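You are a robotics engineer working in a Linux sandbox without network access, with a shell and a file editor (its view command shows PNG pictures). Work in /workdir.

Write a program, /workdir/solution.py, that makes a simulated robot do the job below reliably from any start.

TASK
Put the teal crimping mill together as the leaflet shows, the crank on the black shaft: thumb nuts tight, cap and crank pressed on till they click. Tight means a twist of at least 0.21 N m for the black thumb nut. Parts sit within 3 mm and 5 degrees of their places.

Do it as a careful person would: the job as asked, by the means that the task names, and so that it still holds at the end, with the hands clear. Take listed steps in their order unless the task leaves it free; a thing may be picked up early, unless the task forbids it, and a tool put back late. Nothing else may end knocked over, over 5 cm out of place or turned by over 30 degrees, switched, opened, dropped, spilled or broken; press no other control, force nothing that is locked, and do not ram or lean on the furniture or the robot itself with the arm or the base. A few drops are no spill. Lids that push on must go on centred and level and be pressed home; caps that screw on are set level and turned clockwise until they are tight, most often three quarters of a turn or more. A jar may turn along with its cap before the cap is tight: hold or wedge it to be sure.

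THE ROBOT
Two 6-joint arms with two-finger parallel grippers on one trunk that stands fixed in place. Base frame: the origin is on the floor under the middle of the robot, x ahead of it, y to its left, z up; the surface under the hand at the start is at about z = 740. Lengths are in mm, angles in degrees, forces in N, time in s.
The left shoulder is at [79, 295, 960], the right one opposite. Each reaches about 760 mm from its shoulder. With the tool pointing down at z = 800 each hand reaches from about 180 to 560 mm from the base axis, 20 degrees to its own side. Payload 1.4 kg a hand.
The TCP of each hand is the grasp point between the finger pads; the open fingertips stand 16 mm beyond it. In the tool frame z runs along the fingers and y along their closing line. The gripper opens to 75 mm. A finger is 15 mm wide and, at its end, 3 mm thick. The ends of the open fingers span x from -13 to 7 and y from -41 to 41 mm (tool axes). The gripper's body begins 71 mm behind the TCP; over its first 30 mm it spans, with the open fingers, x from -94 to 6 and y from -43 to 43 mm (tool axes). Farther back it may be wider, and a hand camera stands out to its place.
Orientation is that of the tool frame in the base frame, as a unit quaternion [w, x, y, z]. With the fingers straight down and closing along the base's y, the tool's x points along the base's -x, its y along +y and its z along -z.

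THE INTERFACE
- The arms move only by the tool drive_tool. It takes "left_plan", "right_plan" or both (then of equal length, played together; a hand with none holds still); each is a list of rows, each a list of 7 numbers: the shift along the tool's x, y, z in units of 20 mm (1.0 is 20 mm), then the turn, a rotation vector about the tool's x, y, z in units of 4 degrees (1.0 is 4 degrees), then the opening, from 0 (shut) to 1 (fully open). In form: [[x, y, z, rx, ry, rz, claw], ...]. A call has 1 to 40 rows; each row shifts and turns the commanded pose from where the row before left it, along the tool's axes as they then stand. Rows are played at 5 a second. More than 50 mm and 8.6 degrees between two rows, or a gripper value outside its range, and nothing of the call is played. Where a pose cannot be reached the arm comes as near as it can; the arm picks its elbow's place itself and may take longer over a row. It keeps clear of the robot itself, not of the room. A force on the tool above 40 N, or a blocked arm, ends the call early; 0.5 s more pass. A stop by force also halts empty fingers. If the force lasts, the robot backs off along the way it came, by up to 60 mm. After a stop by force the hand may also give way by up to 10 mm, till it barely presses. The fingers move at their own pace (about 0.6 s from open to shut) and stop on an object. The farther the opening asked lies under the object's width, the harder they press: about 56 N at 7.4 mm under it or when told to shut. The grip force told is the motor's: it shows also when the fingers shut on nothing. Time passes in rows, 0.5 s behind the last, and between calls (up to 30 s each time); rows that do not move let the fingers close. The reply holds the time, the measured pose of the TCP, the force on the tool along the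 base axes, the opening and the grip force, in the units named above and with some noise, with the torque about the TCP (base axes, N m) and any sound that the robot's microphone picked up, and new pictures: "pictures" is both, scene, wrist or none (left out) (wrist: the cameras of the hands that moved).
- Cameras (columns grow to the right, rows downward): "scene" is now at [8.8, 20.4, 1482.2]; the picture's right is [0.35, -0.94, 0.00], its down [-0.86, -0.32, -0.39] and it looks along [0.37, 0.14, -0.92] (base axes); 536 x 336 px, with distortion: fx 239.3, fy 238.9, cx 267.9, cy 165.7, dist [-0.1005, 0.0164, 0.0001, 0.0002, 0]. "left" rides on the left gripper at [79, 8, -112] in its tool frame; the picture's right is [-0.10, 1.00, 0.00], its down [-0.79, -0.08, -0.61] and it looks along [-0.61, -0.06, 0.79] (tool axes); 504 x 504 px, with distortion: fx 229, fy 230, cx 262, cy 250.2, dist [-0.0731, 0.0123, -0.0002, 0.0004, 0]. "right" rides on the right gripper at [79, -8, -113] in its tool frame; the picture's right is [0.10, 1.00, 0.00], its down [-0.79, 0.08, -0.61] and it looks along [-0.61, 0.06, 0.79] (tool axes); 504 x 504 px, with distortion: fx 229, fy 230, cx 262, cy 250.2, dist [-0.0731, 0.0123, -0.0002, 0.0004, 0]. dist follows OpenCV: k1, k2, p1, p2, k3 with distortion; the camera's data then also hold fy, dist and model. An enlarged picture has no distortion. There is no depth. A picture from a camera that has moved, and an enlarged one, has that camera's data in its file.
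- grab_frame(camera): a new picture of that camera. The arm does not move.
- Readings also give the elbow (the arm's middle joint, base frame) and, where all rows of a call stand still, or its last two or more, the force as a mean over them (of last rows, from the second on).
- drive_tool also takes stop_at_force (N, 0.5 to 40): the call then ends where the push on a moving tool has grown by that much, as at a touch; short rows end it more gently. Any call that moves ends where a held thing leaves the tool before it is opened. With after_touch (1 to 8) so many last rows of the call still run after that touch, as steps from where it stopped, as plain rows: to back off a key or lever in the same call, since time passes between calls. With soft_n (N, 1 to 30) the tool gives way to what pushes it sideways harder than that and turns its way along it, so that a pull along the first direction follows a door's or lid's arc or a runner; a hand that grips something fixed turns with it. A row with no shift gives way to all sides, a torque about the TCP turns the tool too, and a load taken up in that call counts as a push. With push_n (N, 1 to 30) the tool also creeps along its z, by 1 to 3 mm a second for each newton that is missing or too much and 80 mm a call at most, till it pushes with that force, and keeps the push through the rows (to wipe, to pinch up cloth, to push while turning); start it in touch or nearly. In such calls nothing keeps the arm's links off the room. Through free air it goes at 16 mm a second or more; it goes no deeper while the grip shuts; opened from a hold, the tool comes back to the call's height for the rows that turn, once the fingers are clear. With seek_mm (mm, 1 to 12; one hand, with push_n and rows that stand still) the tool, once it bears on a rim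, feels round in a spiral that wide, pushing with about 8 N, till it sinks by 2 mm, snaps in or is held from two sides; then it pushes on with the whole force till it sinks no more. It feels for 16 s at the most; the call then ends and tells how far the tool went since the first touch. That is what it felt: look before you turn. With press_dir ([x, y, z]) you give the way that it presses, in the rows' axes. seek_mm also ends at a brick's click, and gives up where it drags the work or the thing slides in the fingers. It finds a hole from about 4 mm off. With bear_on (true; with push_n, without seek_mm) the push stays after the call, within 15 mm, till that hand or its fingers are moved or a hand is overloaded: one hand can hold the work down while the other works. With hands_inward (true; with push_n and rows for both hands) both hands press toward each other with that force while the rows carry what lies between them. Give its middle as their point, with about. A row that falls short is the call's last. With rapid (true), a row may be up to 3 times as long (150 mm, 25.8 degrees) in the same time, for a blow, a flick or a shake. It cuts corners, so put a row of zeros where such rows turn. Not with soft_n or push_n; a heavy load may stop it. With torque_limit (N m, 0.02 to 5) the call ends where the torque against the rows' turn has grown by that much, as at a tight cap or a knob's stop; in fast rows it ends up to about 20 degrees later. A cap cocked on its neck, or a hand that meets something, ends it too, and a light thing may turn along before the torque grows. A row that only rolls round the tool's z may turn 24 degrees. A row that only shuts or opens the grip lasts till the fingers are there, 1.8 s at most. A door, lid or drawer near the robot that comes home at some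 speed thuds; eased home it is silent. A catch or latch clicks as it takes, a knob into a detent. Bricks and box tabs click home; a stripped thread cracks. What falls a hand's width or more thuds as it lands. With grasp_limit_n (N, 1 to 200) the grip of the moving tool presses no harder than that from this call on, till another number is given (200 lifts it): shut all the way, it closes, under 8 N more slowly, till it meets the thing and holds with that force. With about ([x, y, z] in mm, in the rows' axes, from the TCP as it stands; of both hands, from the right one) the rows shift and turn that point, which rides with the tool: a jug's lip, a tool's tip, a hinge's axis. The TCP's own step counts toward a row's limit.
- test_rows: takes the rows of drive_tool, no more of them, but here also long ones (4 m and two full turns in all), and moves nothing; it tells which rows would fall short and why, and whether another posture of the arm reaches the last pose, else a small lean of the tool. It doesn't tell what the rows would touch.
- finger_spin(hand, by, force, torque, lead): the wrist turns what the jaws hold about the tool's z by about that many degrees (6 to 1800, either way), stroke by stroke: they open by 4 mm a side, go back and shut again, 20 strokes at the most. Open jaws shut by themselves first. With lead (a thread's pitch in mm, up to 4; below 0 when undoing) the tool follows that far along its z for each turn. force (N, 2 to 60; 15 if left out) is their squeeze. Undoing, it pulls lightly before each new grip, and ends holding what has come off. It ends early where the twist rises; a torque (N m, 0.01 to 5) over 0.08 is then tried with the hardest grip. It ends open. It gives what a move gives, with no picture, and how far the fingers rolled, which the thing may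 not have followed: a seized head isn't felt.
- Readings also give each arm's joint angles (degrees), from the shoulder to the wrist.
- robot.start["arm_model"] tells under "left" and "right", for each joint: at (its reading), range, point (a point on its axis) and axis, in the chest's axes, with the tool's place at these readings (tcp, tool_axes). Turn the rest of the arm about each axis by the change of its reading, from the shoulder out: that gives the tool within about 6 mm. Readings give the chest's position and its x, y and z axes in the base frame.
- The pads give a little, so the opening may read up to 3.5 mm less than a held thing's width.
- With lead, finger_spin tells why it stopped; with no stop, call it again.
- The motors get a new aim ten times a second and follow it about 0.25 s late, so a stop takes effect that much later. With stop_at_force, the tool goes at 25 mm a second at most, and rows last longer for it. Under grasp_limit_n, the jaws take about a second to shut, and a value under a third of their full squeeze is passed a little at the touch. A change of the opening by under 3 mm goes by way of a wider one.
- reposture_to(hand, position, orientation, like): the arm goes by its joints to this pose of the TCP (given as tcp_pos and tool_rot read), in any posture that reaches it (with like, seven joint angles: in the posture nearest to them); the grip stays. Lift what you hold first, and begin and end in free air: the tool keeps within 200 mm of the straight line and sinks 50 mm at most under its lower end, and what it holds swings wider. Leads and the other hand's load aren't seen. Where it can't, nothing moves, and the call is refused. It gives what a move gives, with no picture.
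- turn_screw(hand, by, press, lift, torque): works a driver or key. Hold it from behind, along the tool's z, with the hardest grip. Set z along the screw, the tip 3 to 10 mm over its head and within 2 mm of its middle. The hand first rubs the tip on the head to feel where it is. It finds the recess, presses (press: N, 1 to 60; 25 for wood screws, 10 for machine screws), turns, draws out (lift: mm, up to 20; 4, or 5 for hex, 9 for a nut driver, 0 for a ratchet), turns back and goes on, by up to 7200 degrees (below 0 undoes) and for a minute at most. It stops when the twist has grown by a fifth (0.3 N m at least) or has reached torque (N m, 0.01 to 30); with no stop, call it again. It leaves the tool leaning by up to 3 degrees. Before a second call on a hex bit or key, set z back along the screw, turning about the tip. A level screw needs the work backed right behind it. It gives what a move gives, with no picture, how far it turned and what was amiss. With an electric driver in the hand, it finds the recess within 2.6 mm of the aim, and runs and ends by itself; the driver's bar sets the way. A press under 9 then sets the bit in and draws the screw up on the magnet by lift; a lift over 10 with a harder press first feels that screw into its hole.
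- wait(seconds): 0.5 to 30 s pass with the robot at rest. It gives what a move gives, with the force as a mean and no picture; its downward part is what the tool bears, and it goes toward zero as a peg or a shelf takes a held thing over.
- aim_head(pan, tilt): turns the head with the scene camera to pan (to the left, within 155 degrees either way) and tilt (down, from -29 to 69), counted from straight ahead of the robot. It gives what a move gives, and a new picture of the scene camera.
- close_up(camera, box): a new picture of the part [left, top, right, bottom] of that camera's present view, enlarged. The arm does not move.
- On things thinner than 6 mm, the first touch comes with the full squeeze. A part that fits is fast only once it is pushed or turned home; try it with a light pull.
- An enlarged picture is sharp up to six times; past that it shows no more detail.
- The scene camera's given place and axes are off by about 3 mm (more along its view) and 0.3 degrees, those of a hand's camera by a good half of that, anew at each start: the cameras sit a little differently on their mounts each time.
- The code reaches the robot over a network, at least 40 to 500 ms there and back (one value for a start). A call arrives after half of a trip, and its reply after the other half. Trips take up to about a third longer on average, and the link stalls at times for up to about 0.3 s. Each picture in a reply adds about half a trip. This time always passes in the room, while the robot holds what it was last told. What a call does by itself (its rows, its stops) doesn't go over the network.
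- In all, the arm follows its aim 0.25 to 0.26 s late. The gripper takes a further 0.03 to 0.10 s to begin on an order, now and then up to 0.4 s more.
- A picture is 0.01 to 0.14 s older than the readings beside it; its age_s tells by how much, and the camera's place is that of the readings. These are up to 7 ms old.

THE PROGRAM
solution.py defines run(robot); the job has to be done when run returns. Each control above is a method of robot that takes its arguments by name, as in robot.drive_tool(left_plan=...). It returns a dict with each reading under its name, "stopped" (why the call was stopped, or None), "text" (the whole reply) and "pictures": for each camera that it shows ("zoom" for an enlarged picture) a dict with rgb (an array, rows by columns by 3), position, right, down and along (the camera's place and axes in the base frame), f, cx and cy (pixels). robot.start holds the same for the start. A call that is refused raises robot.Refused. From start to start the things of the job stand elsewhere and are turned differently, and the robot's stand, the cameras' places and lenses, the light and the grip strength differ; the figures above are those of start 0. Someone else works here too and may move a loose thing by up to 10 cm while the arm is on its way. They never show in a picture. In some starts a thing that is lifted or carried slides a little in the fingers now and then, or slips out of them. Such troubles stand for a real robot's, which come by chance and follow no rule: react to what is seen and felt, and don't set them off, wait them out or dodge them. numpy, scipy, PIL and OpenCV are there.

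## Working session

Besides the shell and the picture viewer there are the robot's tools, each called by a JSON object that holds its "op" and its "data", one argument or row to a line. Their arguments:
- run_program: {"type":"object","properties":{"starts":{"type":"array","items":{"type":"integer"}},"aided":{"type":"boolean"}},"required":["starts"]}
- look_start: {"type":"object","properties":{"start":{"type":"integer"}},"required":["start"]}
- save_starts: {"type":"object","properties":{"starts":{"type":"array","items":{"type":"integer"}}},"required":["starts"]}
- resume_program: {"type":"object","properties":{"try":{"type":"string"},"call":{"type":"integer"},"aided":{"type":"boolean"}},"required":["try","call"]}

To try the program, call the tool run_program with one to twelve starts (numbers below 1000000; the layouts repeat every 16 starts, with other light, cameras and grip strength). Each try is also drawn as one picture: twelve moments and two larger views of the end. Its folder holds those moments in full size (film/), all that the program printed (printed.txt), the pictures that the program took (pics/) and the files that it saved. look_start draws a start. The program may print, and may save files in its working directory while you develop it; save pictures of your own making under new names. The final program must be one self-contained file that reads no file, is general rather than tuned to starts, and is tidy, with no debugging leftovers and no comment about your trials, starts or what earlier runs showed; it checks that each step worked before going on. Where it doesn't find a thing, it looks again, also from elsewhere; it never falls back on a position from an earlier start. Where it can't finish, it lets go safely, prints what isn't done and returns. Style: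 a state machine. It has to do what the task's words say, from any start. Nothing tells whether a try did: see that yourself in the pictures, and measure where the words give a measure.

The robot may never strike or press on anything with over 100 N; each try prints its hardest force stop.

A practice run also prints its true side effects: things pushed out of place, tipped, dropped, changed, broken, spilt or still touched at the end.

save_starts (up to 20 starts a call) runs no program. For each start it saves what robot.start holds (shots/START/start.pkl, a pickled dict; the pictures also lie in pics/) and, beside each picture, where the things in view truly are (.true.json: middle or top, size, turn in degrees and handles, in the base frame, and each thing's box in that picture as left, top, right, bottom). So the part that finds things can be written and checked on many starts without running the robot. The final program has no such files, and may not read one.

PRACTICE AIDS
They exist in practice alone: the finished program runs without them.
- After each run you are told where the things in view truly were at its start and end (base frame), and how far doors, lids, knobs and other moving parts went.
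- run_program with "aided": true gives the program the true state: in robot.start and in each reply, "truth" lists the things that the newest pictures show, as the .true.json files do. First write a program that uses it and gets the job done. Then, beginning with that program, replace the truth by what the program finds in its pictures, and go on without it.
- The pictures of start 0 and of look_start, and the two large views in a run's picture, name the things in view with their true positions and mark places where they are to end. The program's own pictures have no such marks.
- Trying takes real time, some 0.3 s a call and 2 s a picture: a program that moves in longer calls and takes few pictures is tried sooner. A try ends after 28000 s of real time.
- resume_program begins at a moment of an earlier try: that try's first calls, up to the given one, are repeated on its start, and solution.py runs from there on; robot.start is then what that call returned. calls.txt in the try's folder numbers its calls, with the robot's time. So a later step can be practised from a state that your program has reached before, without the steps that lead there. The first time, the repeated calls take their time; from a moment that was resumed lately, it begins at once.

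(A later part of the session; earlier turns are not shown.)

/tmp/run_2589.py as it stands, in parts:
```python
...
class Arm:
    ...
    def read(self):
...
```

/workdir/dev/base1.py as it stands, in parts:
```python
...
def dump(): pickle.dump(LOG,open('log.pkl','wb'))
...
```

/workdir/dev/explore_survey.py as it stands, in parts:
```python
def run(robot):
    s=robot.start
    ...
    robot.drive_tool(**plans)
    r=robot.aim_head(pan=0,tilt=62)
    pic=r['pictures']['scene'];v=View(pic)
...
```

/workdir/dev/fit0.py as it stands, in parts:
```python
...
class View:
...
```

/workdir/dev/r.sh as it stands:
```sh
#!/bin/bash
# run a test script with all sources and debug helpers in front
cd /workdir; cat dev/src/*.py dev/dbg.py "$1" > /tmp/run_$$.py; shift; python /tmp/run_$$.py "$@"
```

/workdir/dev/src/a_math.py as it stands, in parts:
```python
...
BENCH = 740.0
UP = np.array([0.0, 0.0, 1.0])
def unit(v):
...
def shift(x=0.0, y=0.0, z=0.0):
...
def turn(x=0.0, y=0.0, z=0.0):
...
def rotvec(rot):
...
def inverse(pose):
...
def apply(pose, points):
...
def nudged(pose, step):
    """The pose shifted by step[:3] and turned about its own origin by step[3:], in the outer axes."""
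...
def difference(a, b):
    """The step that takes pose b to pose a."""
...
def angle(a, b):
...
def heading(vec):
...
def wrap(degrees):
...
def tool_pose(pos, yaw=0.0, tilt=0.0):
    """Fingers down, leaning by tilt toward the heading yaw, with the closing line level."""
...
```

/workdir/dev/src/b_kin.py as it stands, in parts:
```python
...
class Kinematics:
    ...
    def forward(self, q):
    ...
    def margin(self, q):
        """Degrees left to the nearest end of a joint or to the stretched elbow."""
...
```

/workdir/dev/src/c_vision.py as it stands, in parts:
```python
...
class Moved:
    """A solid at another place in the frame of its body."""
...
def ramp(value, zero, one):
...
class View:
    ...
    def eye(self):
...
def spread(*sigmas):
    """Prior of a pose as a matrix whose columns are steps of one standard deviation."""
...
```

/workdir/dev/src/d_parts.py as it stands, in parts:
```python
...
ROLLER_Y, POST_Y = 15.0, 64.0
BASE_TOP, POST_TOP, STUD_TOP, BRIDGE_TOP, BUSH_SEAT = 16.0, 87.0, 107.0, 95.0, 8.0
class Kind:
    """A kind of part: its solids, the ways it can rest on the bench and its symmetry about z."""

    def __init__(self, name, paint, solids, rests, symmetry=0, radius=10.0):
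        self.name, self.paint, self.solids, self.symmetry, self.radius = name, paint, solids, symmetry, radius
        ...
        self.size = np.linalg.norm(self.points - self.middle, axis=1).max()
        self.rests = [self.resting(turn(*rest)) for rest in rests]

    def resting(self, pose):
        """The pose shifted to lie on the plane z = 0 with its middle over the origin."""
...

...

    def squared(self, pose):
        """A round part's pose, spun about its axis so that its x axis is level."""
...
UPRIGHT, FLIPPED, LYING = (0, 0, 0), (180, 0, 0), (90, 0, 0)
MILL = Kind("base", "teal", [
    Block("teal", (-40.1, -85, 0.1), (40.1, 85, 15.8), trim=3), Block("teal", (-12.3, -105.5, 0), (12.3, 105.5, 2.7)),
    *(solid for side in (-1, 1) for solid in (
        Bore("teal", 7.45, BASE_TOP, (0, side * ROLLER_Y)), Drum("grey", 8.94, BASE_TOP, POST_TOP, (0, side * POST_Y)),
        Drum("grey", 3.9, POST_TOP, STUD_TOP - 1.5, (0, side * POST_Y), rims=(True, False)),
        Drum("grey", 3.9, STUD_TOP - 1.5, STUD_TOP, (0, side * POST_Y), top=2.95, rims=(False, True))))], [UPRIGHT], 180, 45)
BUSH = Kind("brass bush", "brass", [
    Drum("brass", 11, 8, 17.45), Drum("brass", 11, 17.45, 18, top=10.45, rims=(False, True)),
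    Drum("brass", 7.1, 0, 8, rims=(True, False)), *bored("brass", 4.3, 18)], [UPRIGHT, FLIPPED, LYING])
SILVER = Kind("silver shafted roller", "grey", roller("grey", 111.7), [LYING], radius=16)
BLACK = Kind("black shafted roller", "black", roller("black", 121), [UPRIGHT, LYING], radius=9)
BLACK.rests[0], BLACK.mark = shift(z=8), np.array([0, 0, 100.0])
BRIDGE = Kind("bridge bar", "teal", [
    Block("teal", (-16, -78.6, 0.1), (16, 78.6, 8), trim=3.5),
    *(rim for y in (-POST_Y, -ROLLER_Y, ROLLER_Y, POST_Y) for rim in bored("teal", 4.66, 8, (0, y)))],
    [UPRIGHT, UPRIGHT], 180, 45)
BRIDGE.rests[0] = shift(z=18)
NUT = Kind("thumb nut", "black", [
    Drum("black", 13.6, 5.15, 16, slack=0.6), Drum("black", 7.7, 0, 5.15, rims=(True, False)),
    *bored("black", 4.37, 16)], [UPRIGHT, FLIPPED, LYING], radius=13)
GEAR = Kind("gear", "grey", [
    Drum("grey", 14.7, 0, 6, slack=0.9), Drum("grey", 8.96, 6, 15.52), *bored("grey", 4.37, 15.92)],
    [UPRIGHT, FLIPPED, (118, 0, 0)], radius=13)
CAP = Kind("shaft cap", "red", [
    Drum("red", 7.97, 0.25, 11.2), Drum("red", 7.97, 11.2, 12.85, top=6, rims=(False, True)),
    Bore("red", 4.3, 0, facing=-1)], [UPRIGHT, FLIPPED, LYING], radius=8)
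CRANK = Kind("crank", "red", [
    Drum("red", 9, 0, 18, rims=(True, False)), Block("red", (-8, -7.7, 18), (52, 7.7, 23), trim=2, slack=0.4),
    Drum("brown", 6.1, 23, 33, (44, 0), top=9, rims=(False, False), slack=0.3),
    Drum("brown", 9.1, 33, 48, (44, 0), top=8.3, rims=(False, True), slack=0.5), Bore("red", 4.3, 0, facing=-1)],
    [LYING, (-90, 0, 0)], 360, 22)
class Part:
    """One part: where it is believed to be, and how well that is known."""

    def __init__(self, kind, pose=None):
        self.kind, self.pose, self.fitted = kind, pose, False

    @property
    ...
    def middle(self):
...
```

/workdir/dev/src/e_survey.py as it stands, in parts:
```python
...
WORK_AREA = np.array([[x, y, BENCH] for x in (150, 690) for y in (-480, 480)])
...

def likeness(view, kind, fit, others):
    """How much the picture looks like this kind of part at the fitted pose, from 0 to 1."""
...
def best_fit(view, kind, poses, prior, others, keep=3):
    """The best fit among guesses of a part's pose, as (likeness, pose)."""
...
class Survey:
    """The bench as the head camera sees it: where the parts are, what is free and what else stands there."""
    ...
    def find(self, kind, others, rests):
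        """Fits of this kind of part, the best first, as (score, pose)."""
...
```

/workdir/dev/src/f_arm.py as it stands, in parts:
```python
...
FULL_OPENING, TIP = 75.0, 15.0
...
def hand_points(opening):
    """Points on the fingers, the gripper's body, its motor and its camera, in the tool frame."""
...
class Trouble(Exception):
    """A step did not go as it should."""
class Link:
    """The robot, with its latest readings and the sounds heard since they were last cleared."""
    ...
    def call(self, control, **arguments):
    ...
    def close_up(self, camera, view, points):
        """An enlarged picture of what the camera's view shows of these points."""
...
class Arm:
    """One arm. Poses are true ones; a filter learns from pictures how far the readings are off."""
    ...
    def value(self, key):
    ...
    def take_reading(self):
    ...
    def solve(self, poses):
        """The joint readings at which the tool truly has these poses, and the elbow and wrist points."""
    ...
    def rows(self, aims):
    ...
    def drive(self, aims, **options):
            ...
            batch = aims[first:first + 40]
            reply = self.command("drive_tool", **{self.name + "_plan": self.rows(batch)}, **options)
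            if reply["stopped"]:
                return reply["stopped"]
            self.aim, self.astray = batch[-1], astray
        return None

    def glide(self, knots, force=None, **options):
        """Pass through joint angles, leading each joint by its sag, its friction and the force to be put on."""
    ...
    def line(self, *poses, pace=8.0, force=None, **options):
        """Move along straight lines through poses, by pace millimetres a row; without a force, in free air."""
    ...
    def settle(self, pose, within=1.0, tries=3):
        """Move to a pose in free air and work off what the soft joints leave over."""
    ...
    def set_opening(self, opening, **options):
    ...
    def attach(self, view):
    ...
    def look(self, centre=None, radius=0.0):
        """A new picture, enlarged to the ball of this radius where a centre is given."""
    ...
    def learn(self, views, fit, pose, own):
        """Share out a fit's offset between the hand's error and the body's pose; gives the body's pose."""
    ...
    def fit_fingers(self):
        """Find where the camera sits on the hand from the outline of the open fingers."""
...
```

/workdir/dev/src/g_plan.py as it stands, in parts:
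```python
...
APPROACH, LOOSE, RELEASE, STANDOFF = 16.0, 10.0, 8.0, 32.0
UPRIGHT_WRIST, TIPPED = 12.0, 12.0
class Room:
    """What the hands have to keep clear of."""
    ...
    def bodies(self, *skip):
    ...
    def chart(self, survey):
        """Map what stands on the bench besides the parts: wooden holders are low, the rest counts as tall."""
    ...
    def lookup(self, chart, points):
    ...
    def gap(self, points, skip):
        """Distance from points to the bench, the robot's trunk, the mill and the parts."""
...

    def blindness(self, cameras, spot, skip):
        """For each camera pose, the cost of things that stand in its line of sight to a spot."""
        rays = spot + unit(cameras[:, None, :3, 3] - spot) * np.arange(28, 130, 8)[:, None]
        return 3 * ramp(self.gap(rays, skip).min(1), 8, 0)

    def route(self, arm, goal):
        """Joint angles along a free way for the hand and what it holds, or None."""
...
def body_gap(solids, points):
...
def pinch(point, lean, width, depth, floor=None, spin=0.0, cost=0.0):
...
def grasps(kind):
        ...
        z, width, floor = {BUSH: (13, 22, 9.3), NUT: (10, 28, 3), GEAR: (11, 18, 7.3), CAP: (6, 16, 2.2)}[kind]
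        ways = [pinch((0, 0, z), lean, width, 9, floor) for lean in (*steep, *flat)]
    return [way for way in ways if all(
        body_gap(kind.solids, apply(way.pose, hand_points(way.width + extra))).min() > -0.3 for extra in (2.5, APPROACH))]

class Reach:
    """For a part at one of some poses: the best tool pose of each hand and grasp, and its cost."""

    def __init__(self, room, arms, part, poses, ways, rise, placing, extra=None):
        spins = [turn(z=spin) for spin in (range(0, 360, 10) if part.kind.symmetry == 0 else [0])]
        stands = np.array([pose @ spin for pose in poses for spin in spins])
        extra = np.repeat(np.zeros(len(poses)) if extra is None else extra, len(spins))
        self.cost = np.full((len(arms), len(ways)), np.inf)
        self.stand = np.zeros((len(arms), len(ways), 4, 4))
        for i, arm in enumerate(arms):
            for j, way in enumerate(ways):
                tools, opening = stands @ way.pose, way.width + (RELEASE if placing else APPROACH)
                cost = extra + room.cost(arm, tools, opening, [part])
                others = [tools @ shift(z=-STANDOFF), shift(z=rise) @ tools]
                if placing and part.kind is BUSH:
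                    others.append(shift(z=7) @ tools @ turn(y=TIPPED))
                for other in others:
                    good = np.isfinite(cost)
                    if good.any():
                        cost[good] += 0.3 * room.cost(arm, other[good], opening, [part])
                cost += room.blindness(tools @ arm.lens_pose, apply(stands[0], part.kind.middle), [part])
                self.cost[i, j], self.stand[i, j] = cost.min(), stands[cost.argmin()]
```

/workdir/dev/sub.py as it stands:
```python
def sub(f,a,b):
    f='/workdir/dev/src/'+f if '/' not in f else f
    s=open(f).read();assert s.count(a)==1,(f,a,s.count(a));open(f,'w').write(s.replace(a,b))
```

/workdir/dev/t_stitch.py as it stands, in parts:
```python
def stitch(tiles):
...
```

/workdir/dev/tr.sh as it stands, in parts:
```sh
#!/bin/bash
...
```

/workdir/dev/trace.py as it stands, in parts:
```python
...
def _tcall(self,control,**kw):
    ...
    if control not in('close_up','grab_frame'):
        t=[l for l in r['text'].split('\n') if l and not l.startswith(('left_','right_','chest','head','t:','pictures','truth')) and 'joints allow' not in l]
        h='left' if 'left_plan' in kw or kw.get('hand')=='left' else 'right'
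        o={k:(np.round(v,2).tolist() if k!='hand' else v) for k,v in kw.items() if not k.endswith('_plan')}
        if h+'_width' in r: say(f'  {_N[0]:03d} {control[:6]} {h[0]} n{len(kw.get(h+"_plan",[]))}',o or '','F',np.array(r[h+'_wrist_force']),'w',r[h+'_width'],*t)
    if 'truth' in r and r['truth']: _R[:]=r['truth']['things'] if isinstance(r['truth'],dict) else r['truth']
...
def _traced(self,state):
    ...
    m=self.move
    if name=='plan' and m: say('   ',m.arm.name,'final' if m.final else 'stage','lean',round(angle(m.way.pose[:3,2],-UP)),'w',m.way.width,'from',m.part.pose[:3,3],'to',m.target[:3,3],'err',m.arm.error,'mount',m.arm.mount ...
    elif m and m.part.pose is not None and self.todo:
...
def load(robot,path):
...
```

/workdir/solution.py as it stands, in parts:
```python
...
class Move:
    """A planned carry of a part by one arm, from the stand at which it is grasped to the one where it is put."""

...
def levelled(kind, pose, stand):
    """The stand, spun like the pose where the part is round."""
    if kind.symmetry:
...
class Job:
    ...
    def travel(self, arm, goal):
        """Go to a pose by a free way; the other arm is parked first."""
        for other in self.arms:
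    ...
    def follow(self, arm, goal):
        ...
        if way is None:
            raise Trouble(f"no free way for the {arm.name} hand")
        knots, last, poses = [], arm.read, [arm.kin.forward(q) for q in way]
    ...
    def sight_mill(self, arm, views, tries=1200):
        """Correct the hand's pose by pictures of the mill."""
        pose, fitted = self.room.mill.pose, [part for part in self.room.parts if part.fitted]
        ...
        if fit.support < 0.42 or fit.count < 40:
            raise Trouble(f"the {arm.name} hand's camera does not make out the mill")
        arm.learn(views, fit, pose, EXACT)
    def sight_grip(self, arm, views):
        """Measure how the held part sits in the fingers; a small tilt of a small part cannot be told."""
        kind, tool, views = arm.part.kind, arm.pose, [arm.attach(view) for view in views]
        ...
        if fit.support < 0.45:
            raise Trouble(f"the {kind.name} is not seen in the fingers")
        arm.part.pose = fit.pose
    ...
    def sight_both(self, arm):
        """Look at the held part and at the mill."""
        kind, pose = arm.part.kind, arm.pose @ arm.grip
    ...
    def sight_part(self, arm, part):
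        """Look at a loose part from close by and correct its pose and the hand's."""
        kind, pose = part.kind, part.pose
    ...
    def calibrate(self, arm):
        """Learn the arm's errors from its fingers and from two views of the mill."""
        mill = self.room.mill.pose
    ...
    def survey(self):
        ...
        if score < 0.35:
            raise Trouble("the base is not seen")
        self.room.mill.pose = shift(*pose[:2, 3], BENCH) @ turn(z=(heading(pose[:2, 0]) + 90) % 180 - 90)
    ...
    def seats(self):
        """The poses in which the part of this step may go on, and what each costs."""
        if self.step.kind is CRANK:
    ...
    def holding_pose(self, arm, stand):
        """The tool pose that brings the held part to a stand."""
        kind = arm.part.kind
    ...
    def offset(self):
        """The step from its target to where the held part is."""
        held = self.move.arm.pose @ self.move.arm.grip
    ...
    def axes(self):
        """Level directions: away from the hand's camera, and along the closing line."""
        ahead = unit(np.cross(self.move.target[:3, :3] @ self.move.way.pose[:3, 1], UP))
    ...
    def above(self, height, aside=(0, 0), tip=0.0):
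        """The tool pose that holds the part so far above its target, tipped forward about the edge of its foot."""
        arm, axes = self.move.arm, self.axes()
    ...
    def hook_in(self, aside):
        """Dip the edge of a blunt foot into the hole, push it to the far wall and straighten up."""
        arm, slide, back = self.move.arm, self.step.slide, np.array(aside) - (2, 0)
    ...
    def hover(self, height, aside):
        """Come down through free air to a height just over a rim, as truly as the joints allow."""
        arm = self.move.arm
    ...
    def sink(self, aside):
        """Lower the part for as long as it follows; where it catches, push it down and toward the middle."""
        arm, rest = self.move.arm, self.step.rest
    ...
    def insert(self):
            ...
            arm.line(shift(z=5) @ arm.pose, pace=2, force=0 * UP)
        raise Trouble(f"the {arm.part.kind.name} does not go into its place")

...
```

```bash
cd /workdir; for d in runs/028_start1 runs/028_start0; do ls -l --time-style=full-iso $d/st | sort -k7 | awk 'NR>1{print $7,$9}' | cut -c1-8,19- | tr '\n' ' '; echo; ls $d/pics/*.png | wc -l; ls -l --time-style=full-iso $d | awk '{print $7,$9}' | cut -c1-8,19-; done; nproc
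```

```text
22:02:22 0_survey.pkl 22:02:50 8_plan.pkl 22:03:11 14_approach.pkl 22:03:20 21_grasp.pkl 22:03:26 24_carry.pkl 22:03:34 25_line_up.pkl 22:03:40 28_insert.pkl 22:04:04 39_release.pkl 22:04:07 42_finish.pkl 22:04:07 42_plan.pkl 22:04:08 42_approach.pkl 22:04:17 46_grasp.pkl 22:04:21 49_carry.pkl 22:04:27 50_line_up.pkl 22:04:33 53_insert.pkl 
74
 
00:00:00 calls.txt
22:10:54 film
00:00:00 film.png
22:10:24 fits.pkl
22:10:24 ov
22:10:23 pics
22:10:28 printed.txt
22:02:20 solution.py
22:04:33 st
22:10:28 trace.txt
22:02:21 0_survey.pkl 22:02:50 8_plan.pkl 22:03:11 13_approach.pkl 22:03:22 22_grasp.pkl 22:03:26 25_carry.pkl 22:03:31 26_line_up.pkl 22:03:36 29_insert.pkl 22:04:00 40_release.pkl 22:04:04 43_finish.pkl 22:04:04 43_plan.pkl 22:04:20 49_approach.pkl 22:04:27 53_grasp.pkl 22:04:32 56_carry.pkl 22:04:35 57_line_up.pkl 22:04:41 60_insert.pkl 22:06:15 101_release.pkl 22:06:19 104_finish.pkl 22:06:19 104_plan.pkl 22:06:20 104_approach.pkl 22:06:34 109_grasp.pkl 22:06:40 112_carry.pkl 22:06:52 114_line_up.pkl 22:07:22 117_insert.pkl 22:07:45 128_release.pkl 22:07:50 131_finish.pkl 22:07:50 131_plan.pkl 22:07:51 131_approach.pkl 22:08:00 135_grasp.pkl 22:08:09 138_carry.pkl 22:08:17 139_line_up.pkl 22:08:28 145_insert.pkl 22:08:52 157_release.pkl 22:08:58 160_finish.pkl 22:08:58 160_plan.pkl 22:08:59 160_approach.pkl 22:09:13 165_grasp.pkl 22:09:18 168_carry.pkl 22:09:21 169_line_up.pkl 22:09:27 172_insert.pkl 22:10:12 193_release.pkl 22:10:16 196_finish.pkl 22:10:16 196_plan.pkl 22:10:17 196_approach.pkl 22:10:32 201_grasp.pkl 22:10:37 204_carry.pkl 22:10:42 205_line_up.pkl 22:10:49 208_insert.pkl 22:11:03 216_release.pkl 22:11:07 219_screw.pkl 22:15:19 278_tighten.pkl 22:16:10 299_finish.pkl 22:16:10 299_plan.pkl 22:16:11 299_approach.pkl 22:16:21 303_grasp.pkl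 22:16:26 306_carry.pkl 22:16:39 308_line_up.pkl 22:16:45 311_insert.pkl 22:16:58 318_release.pkl 22:17:02 321_screw.pkl 22:20:57 381_tighten.pkl 22:21:33 400_finish.pkl 22:21:33 400_plan.pkl 22:21:34 400_approach.pkl 22:21:43 405_grasp.pkl 22:21:48 408_carry.pkl 22:21:55 409_line_up.pkl 22:22:01 412_insert.pkl 22:22:33 426_release.pkl 22:22:41 429_finish.pkl 22:22:41 429_plan.pkl 22:22:42 429_approach.pkl 22:23:09 449_grasp.pkl 
106
 
00:00:00 calls.txt
22:23:43 film
00:00:00 film.png
22:23:03 fits.pkl
22:23:03 ov
22:23:03 pics
22:23:10 printed.txt
22:02:19 solution.py
22:23:09 st
22:23:10 trace.txt
2
```

```bash
cd /workdir; V=1 W=200 dev/tr.sh 'plan .429' runs/028_start0 | head -50;  W=200 dev/tr.sh 'plan .42\]' runs/028_start1 | head -40; ls runs/028_start1/ov | sed -n 25,45p; ls runs/028_start0/ov | tail -4
```

```text
runs/028_start0
plan [429] t=906 gear (right)
 right final lean 0 w 18 from [209.5 -7.5 740] to [382.2 27.3 835] err [0.1 0.3 0 1.9 2.8 -2.2 9 7.5 0 0 0 0 0 0 0] mount [-2.9 0.8 0.8]
approach [429] t=906 gear (right)
 430 l n21 F [0.4 -0.9 -0.8] w 25.6
 431 r n26 F [0.6 1.2 1] w 33.9 right hand out of reach, approached as far as the arm can: row 24 (row 24: the arm would meet the robot's body; short by 15.0 mm and 0.0 degrees)
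 432 r n5 F [-0.4 0.6 0.5] w 33.9 right hand out of reach, approached as far as the arm can: row 2 (row 2: the arm would meet the robot's body; short by 5.0 mm and 0.0 degrees)
 433 r n4 F [0.2 0 0.6] w 33.9 right hand out of reach, approached as far as the arm can: row 2 (row 2: the arm would meet the robot's body; short by 3.0 mm and 0.0 degrees)
 434_1 part sup 0.92 n175 d [-1.8 1.9 0.6 0 0.2 0]
 435 r n4 F [0.4 -0.4 -0.1] w 33.9 right hand out of reach, approached as far as the arm can: row 2 (row 2: the arm would meet the robot's body; short by 6.0 mm and 0.0 degrees)
 436 r n4 F [0.4 0.2 -0.2] w 33.9 right hand out of reach, approached as far as the arm can: row 2 (row 2: the arm would meet the robot's body; short by 4.0 mm and 0.0 degrees)
 437 r n4 F [0.1 -0.2 0.5] w 33.9 right hand out of reach, approached as far as the arm can: row 2 (row 2: the arm would meet the robot's body; short by 3.0 mm and 0.0 degrees)
 438_1 part sup 0.93 n174 d [-0.1 0.1 0.3 0.1 0.1 0]
 439 r n4 F [-0.6 0.1 1.4] w 33.9 right hand out of reach, approached as far as the arm can: row 2 (row 2: the arm would meet the robot's body; short by 4.0 mm and 0.0 degrees)
 440 r n4 F [0 0.4 -0.8] w 33.9 right hand out of reach, approached as far as the arm can: row 3 (row 3: the arm would meet the robot's body; short by 6.0 mm and 0.0 degrees)
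 441 r n4 F [0.5 -0.2 -0.2] w 33.9 right hand out of reach, approached as far as the arm can: row 2 (row 2: the arm would meet the robot's body; short by 3.0 mm and 0.0 degrees)
 442_1 part sup 0.92 n174 d [-0.2 0.1 -0.4 0 0 0]
 443 r n4 F [0.7 0.2 -1.3] w 33.9 right hand out of reach, approached as far as the arm can: row 2 (row 2: the arm would meet the robot's body; short by 6.0 mm and 0.0 degrees)
 444 r n4 F [0.3 0.6 0.4] w 33.9 right hand out of reach, approached as far as the arm can: row 2 (row 2: the arm would meet the robot's body; short by 4.0 mm and 0.0 degrees)
 445 r n5 F [0.4 1.3 -0.1] w 33.9 right hand out of reach, approached as far as the arm can: row 3 (row 3: the arm would meet the robot's body; short by 6.0 mm and 0.0 degrees)
 446 r n9 F [-0.3 0 0] w 33.9 right hand out of reach, approached as far as the arm can: row 3 (row 3: the arm would meet the robot's body; short by 5.0 mm and 0.0 degrees)
 447 r n18 F [0.3 0.3 0.8] w 33.9 right hand out of reach, approached as far as the arm can: row 2 (row 2: the arm would meet the robot's body; short by 3.0 mm and 0.0 degrees)
 448 r n9 F [0.8 0.8 0.2] w 33.9 right hand out of reach, approached as far as the arm can: row 1 (row 1: the arm would meet the robot's body; short by 6.0 mm and 0.0 degrees)
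 449 r n9 F [0.9 0.8 0.3] w 33.9 right hand out of reach, approached as far as the arm can: row 1 (row 1: the arm would meet the robot's body; short by 6.0 mm and 0.0 degrees)
 = off target [-174 -33.6 -95 0 0.1 0]
 truth [205.0, -10.0, 748.0] tilt 0 yaw -87.0 z [740.0, 756.0] believed [208.2 -6.3 748]
grasp [449] t=935 gear (right)
 450 r n1 {'grasp_limit_n': 200} F [0.7 -0.4 -0.4] w 0.0
 !! the fingers missed the gear
Traceback (most recent call last):
 File "solution.py", line 1749, in run
 else: Job(robot).run()
 ~~~~~~~~~~~~~~^^
 File "solution.py", line 1662, in run
 state = _traced(self, state)
 File "solution.py", line 1714, in _traced
 try: r=state()
 ~~~~~^^
 File "solution.py", line 1460, in grasp
 raise Trouble(f"the fingers missed the {part.kind.name}")
dbgmod.Trouble: the fingers missed the gear

runs/028_start1
plan [42] t=74 brass bush (right)
 left final lean 32 w 22 from [591.3 42.9 740] to [475.8 27.3 748] err [0.7 0 0.3 0.7 2.3 -0.8 1.4 0 1.4 0.2 0.3 -0.6 0 0 0.1] mount [-2.2 -0.2 2]
approach [42] t=74 brass bush (right)
 044_1 part sup 0.69 n103 d [3.1 0.5 -0.7 0 -0.5 -0.7]
 = off target [117.5 15.9 -8 0 -0.2 0]
 truth [593.0, 41.0, 749.0] tilt 0 yaw 128.0 z [740.0, 758.0] believed [593.3 43.2 749]
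grasp [46] t=86 brass bush (right)
 047 l n1 {'grasp_limit_n': 200} F [-0.5 0.4 0.3] w 20.9
 049_1 grip sup 0.77 n79 d [0 -0.5 0.9 0 0 0]
 049_2 grip sup 0.76 n79 d [0 -0.5 0.9 0 -0.1 0]
 = off target [116.7 17.1 17 0.3 0.3 0] grip [-0.9 -0.2 -2.1 -0.2 0 0.1]
 truth [592.0, 43.0, 773.0] tilt 1 yaw 128.0 z [764.0, 782.0] believed [592.5 44.4 774]
carry [49] t=88 brass bush (right)
 = off target [2 0.1 23.7 0.2 -0.8 0] grip [-0.9 -0.2 -2.1 -0.2 0 0.1]
line_up [50] t=95 brass bush (right)
 052_1 mill sup 0.70 n406 d [-1.1 -1.3 0.9 -0.5 0.3 0]
 052_2 grip sup 0.85 n158 d [0 -0.1 -0.1 0 0 0]
 052_3 grip sup 0.84 n158 d [0 -0.1 -0.1 0 0 0]
 = off target [-2.5 -1.2 16.8 0 0.3 0] grip [-0.9 -0.2 -2 -0.2 0 0.1]
 truth [478.0, 27.0, 775.0] tilt 0 yaw 27.0 z [766.0, 784.0] believed [473.4 26.1 773.8]
insert [53] t=97 brass bush (right)
 056_1 mill sup 0.86 n374 d [-1.2 -1.8 0.1 0.1 0 -0.2]
 056_2 grip sup 0.78 n158 d [0 0 0 0 0 0]
 056_3 grip sup 0.78 n158 d [0 0 0 0 0.1 0.1]
 sink [-2.2 -3 2.1 -0.2 0.4 0]
 064_1 mill sup 0.79 n388 d [-0.8 -1.4 -0.2 0 0.1 -0.1]
 064_2 grip sup 0.75 n124 d [0 -0.1 -0.1 0 0 0]
 064_3 grip sup 0.75 n122 d [0 -0.4 -0.2 -0.1 -0.2 0]
 miss [-0.4 -1.9 2 -0.2 0.1 0]
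 push [-0.2 1.6 0.9 0.2 0.2 0]
 069_1 mill sup 0.86 n378 d [-0.7 -0.9 0.4 -0.1 0 -0.1]
 069_2 grip sup 0.81 n158 d [0.1 0.3 0.2 0 0 0]
 069_3 grip sup 0.80 n158 d [0.1 0.3 0.3 0.1 0 0]
 sink [-1.8 -2 2 -0.7 0.6 0]
 077_1 mill sup 0.79 n382 d [-0.5 -0.4 -0.2 0 0.1 0]
 077_2 grip sup 0.80 n122 d [0 -0.1 0 0 0 0]
 077_3 grip sup 0.77 n122 d [0 -0.1 0 -0.1 -0.1 0]
 miss [-0.5 -1.7 2.2 -0.7 0.4 0]
 push [-0.4 0.9 1.2 -0.3 0.4 0]
056_3_sight_grip.jpg
064_1_sight_mill.jpg
064_2_sight_grip.jpg
064_3_sight_grip.jpg
069_1_sight_mill.jpg
069_2_sight_grip.jpg
069_3_sight_grip.jpg
077_1_sight_mill.jpg
077_2_sight_grip.jpg
077_3_sight_grip.jpg
082_1_sight_mill.jpg
082_2_sight_grip.jpg
082_3_sight_grip.jpg
090_1_sight_mill.jpg
090_2_sight_grip.jpg
090_3_sight_grip.jpg
095_1_sight_mill.jpg
095_2_sight_grip.jpg
095_3_sight_grip.jpg
103_1_sight_mill.jpg
103_2_sight_grip.jpg
426_3_sight_grip.jpg
434_1_sight_part.jpg
438_1_sight_part.jpg
442_1_sight_part.jpg
```

View /workdir/runs/028_start0/film.png

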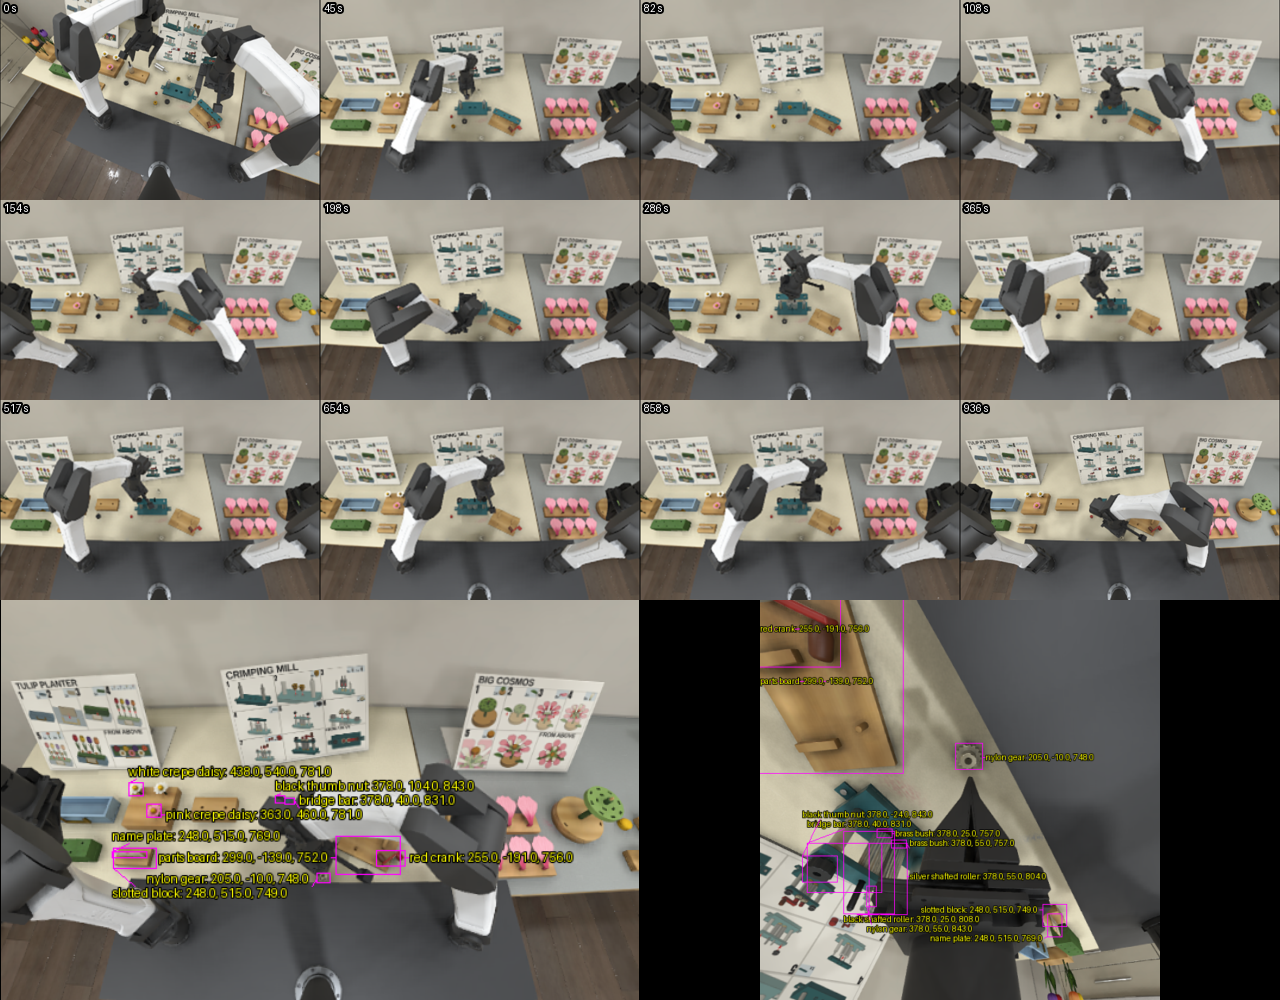

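```bash
cd /workdir; for d in runs/009_start*; do ls -l --time-style=full-iso $d/solution.py $d/survey.pkl $d/printed.txt | awk '{print $7}' | cut -c1-8 | tr '\n' ' '; echo $d; done; python dev/mont.py /tmp/m.png 3 1 runs/028_start1/ov/064_1_sight_mill.jpg runs/028_start1/ov/064_2_sight_grip.jpg runs/028_start1/film/$(ls runs/028_start1/film | tail -3 | head -1); ls runs/028_start1/film
```

```text
18:17:52 18:17:51 18:18:11 runs/009_start0
18:17:15 18:17:13 18:17:31 runs/009_start1
18:18:27 18:18:26 18:18:41 runs/009_start10
18:17:49 18:17:48 18:18:05 runs/009_start11
18:17:51 18:17:50 18:18:08 runs/009_start2
18:18:27 18:18:26 18:18:41 runs/009_start3
18:17:51 18:17:50 18:18:09 runs/009_start4
18:17:14 18:17:13 18:17:31 runs/009_start5
18:17:14 18:17:13 18:17:33 runs/009_start6
18:18:28 18:18:27 18:18:42 runs/009_start7
18:18:30 18:18:28 18:18:47 runs/009_start8
18:17:15 18:17:13 18:17:33 runs/009_start9
00_0s.png
01_39s.png
02_60s.png
03_74s.png
04_95s.png
05_117s.png
06_144s.png
07_171s.png
08_202s.png
09_226s.png
10_267s.png
11_306s.png
```

View /tmp/m.png

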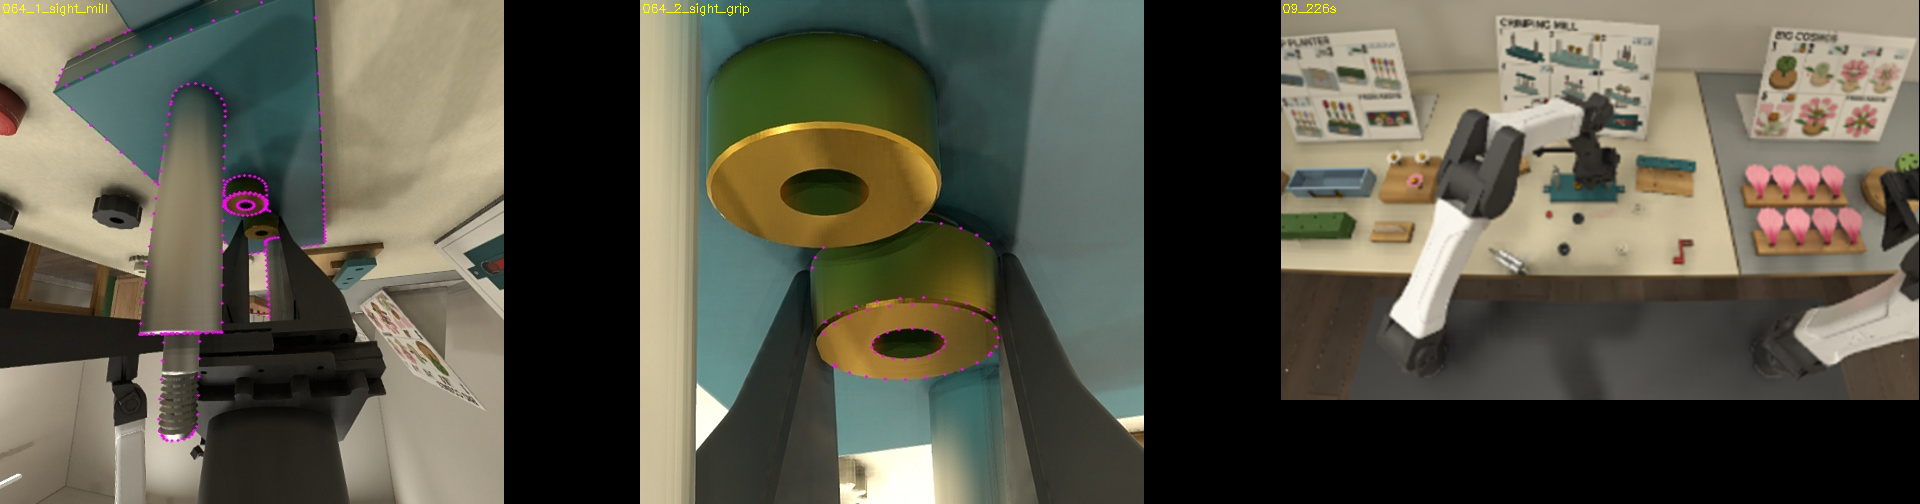

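```bash
cd /workdir; cp -r dev/src /tmp/src_ctx5; python - <<'P'
import sys; sys.path.insert(0,'dev')
from sub import sub
# ---- planning
s=open('dev/src/g_plan.py').read()
a=s.index('class Reach:')
s=s[:a]+'''class Reach:
    """For a part at each of some poses, each hand and each grasp: the cost, and the part's best spin for it."""

    def __init__(self, room, arms, part, poses, ways, rise, placing, spin=10):
        spins = [turn(z=degrees) for degrees in range(0, 360 if part.kind.symmetry == 0 else 1, spin)]
        stands = np.array([pose @ spun for pose in poses for spun in spins])
        self.cost = np.full((len(poses), len(arms), len(ways)), np.inf)
        self.stand = np.zeros((*self.cost.shape, 4, 4))
        for i, arm in enumerate(arms):
            for j, way in enumerate(ways):
                tools, opening = stands @ way.pose, way.width + (RELEASE if placing else APPROACH)
                cost = room.cost(arm, tools, opening, [part])
                others = [tools @ shift(z=-STANDOFF), shift(z=rise) @ tools]
                if placing and part.kind is BUSH:
                    others.append(shift(z=7) @ tools @ turn(y=TIPPED))
                for other in others:
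                    good = np.isfinite(cost)
                    cost[good] += 0.3 * room.cost(arm, other[good], opening, [part])
                good = np.isfinite(cost)
                cost[good] += room.blindness(arm, tools[good], stands[good] @ shift(*part.kind.middle), [part])
                cost = cost.reshape(len(poses), -1)
                self.cost[:, i, j] = cost.min(1)
                self.stand[:, i, j] = stands[np.arange(len(poses)) * len(spins) + cost.argmin(1)]
'''
open('dev/src/g_plan.py','w').write(s)
sub('g_plan.py','''    def blindness(self, cameras, spot, skip):
        """For each camera pose, the cost of things that stand in its line of sight to a spot."""
        rays = spot + unit(cameras[:, None, :3, 3] - spot) * np.arange(28, 130, 8)[:, None]
        return 3 * ramp(self.gap(rays, skip).min(1), 8, 0)
''','''    def blindness(self, arm, tools, aims, skip):
        """For each tool pose, the cost of things that stand between the camera and the origin of an aim."""
        eyes, spots = (tools @ arm.lens_pose)[:, None, :3, 3], aims[:, None, :3, 3]
        return 3 * ramp(self.gap(spots + unit(eyes - spots) * np.arange(28, 130, 8)[:, None], skip).min(1), 8, 0)

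    def free_places(self, part):
        """Poses in which a part may be put down on the open bench."""
        kind, spots, places = part.kind, [], []
        grid = np.array([(x, y, BENCH + 14) for x in range(230, 520, 12) for y in range(-300, 301, 12)], float)
        merit = np.minimum(self.lookup(self.open, grid), kind.size + 45) - np.linalg.norm(grid[:, :2] - (300, 0), axis=1) / 12
        for spot in grid[np.argsort(-merit)]:
            if len(spots) < 4 and all(np.linalg.norm(spot - other) > 90 for other in spots):
                poses = [shift(*spot[:2], BENCH) @ turn(z=yaw) @ rest for rest in kind.stages for yaw in kind.yaws(rest, 30)]
                prints = [apply(pose, kind.points) * (1, 1, 0) + spot[2] * UP for pose in poses]
                free = [pose for pose, points in zip(poses, prints)
                        if min(self.lookup(self.open, points).min(), self.gap(points, [part]).min()) > 11]
                spots += [spot] * bool(free)
                places += free
        return places
''')
sub('d_parts.py','''    """A kind of part: its solids, the ways it can rest on the bench and its symmetry about z."""

    def __init__(self, name, paint, solids, rests, symmetry=0, radius=10.0):''','''    """A kind of part: its solids, its symmetry about z, and how it rests: as laid out, and on the bare bench."""

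    def __init__(self, name, paint, solids, rests, symmetry=0, radius=10.0, holder=0.0):''')
sub('d_parts.py','''        self.rests = [self.resting(turn(*rest)) for rest in rests]
''','''        self.stages = [self.resting(turn(*rest)) for rest in rests]
        self.rests = [shift(z=holder)] * bool(holder) + self.stages
        self.laid_out = self.rests if symmetry == 360 else self.rests[:1]
''')
sub('d_parts.py','''[UPRIGHT, LYING], radius=9)
BLACK.rests[0], BLACK.mark = shift(z=8), np.array([0, 0, 100.0])''','''[LYING], radius=9, holder=8)
BLACK.mark = np.array([0, 0, 100.0])''')
sub('d_parts.py','''    [UPRIGHT, UPRIGHT], 180, 45)
BRIDGE.rests[0] = shift(z=18)''','''    [UPRIGHT], 180, 45, holder=18)''')
sub('d_parts.py','''    """One part: where it is believed to be, and how well that is known."""

    def __init__(self, kind, pose=None):
        self.kind, self.pose, self.fitted = kind, pose, False
''','''    """One part: where it is believed to be, and whether that is on the mill."""

    def __init__(self, kind, pose=None):
        self.kind, self.pose, self.mounted = kind, pose, False
''')
sub('f_arm.py','''            if reply["stopped"]:
                return reply["stopped"]
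''','''            if reply["stopped"]:
                return reply["stopped"]
            if "out of reach" in reply["text"]:
                return "out of reach"
''')
sub('g_plan.py','''        ways = [pinch((0, 0, z), lean, width, 9, floor) for lean in (*steep, *flat)]''','''        ways = [pinch((0, 0, z), lean, width, 9, floor) for lean in (*steep, *flat)]
        ways += [pinch((0, 0, z), lean, width, 10, cost=0.5) for lean in (135, -135, 165)]''')
P
cat > dev/src/h_job.py <<'E'
# --------------------------------------------------------------------- job

class Step:
    """One part to fit and its seat on the mill.

    Heights are counted from the seat: at slide the part first touches, below guided it can only go the right way,
    and at rest it comes to lie until it is screwed or pressed.
    """

    def __init__(self, kind, y, z, slide, guided, rest=0.0):
        self.kind, self.seat, self.slide, self.guided, self.rest = kind, shift(0, y, z), slide, guided, rest
        self.name = kind.name + (" (left)" if y > 0 else " (right)" if y < 0 else "")


STEPS = [Step(BUSH, ROLLER_Y, BUSH_SEAT, 8, 4.5), Step(BUSH, -ROLLER_Y, BUSH_SEAT, 8, 4.5),
         Step(SILVER, ROLLER_Y, BUSH_SEAT, 18, 7), Step(BLACK, -ROLLER_Y, BUSH_SEAT, 18, 7),
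         Step(BRIDGE, 0, POST_TOP, 42, 6),
         Step(NUT, POST_Y, BRIDGE_TOP, 12, 9, 7.3), Step(NUT, -POST_Y, BRIDGE_TOP, 12, 9, 7.3),
         Step(GEAR, ROLLER_Y, BRIDGE_TOP, 25, 15), Step(GEAR, -ROLLER_Y, BRIDGE_TOP, 34, 20),
         Step(CAP, ROLLER_Y, 111.5, 8.5, 5.5, 3), Step(CRANK, -ROLLER_Y, 111.5, 17.5, 11, 4)]
SEARCH_ORDER = [BRIDGE, NUT, BLACK, CRANK, BUSH, CAP, SILVER, GEAR]
HEAD_POSES = [(0, 60), (14, 54), (-14, 65)]
PROBES = [(0, 0), (0, 0), (0, 0), (1.2, 0), (-1.2, 0), (0, 0), (0, 1), (0, -1), (2.5, 0), (-2.5, 0)]
TWIST, DETOUR, PATIENCE = 0.33, 4.0, 8
EXACT = spread(0.05, 0.05, 0.05, 0.01, 0.01, 0.01)


class Move:
    """A planned carry of a part by one arm, from the stand at which it is grasped to the one where it is put."""

    def __init__(self, cost, part, arm, way, source, target, final):
        self.cost, self.part, self.arm, self.way = cost, part, arm, way
        self.source, self.target, self.final = source, target, final


def levelled(kind, pose, stand):
    """The stand, spun like the pose where the part is round."""
    if kind.symmetry:
        return stand
    return stand @ turn(z=rotvec(inverse(stand) @ pose)[2])


def from_above(point, width, depth, floor=None):
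    """Grasps round an upright axis, from all sides."""
    return [pinch(point, lean, width, depth, floor, spin) for lean in (12, 0, 24, 36) for spin in range(0, 360, 20)]


class Crew:
    """Both arms and the cameras: getting about, and seeing where things are."""

    def __init__(self, robot):
        self.link = Link(robot)
        self.arms = [Arm(self.link, name) for name in ("left", "right")]
        self.room = Room([Part(step.kind) for step in STEPS])
        self.done, self.upset, self.surveys = [], set(), 0

    @staticmethod
    def park_pose(arm):
        return tool_pose((200, 520 * arm.kin.side, 1020))

    def swing_aside(self):
        """Take both hands from where they start, high over the bench, out of the head camera's view."""
        plans = {}
        for arm in self.arms:
            step = difference(self.park_pose(arm), arm.read)
            aims = [nudged(arm.aim, step * (k + 1) / 16) for k in range(16)]
            plans[arm.name + "_plan"], arm.aim = arm.rows(aims), aims[-1]
        self.link.call("drive_tool", **plans)
        for arm in self.arms:
            arm.take_reading()

    def park(self, but=None):
        for arm in self.arms:
            if arm is not but and np.linalg.norm((arm.pose - self.park_pose(arm))[:3, 3]) > 60:
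                self.follow(arm, self.park_pose(arm))

    def travel(self, arm, goal):
        """Go to a pose by a free way; the other arm is parked first."""
        self.park(but=arm)
        self.follow(arm, goal)

    def follow(self, arm, goal):
        way = self.room.route(arm, goal)
        if way is None:
            raise Trouble(f"no free way for the {arm.name} hand")
        knots, last, poses = [], arm.read, [arm.kin.forward(q) for q in way]
        for index, q in enumerate(way):
            ahead = difference(poses[min(index + 1, len(way) - 1)], last)
            pace = min(38, 12 + min(index, len(way) - index))
            if index == len(way) - 1 or np.linalg.norm(ahead[:3]) > pace or np.linalg.norm(ahead[3:]) > pace / 5.2:
                knots.append(q)
                last = poses[index]
        arm.glide(knots)
        arm.settle(goal, 4, 2)

    def head_survey(self):
        pan, tilt = HEAD_POSES[self.surveys % len(HEAD_POSES)]
        self.surveys += 1
        view = View(self.link.call("aim_head", pan=pan, tilt=tilt)["pictures"]["scene"])
        local = apply(inverse(view.pose), WORK_AREA)
        rays = local[:, :2] / local[:, 2:]
        low, size = rays.min(0), np.ptp(rays, axis=0) / (3, 2)
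        edge = np.array([(a, b) for a in (-0.03, 0.5, 1.03) for b in (-0.03, 0.5, 1.03)])
        tiles = [apply(view.pose, 500 * np.c_[low + size * (edge + cell), np.ones(9)]) for cell in np.ndindex(3, 2)]
        return Survey(stitch([self.link.close_up("scene", view, tile) for tile in tiles]))

    def find_parts(self, survey, kinds):
        """Give the parts of these kinds whose places are not known the best matches in a survey."""
        for kind in kinds:
            missing = [part for part in self.room.parts if part.kind is kind and part.pose is None]
            rests = kind.rests if kind in self.upset else kind.laid_out
            for score, pose in survey.find(kind, self.room.bodies(), rests) if missing else ():
                taken = [part.middle for part in self.room.parts if part.pose is not None]
                if missing and score > 0.3 and all(np.linalg.norm(apply(pose, kind.middle) - m) > 15 for m in taken):
                    missing.pop().pose = pose

    def assembly(self):
        return MILL.solids + [Moved(solid, step.seat[:3, 3]) for step, _ in self.done if step.kind is not CRANK
                              for solid in step.kind.solids]

    def sight_mill(self, arm, views, tries=1200):
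        """Correct the hand's pose by pictures of the mill."""
        pose, fits = self.room.mill.pose, []
        if arm.part:
            arm.part.pose = arm.pose @ arm.grip
        others = self.room.bodies(self.room.mill, *(part for _, part in self.done))
        for width in (1, 2.5):
            if not fits or fits[0].support < 0.55:
                prior = width * arm.prior(pose, EXACT)
                fits.append(align(views, self.assembly(), pose, prior, others, int(tries * width)))
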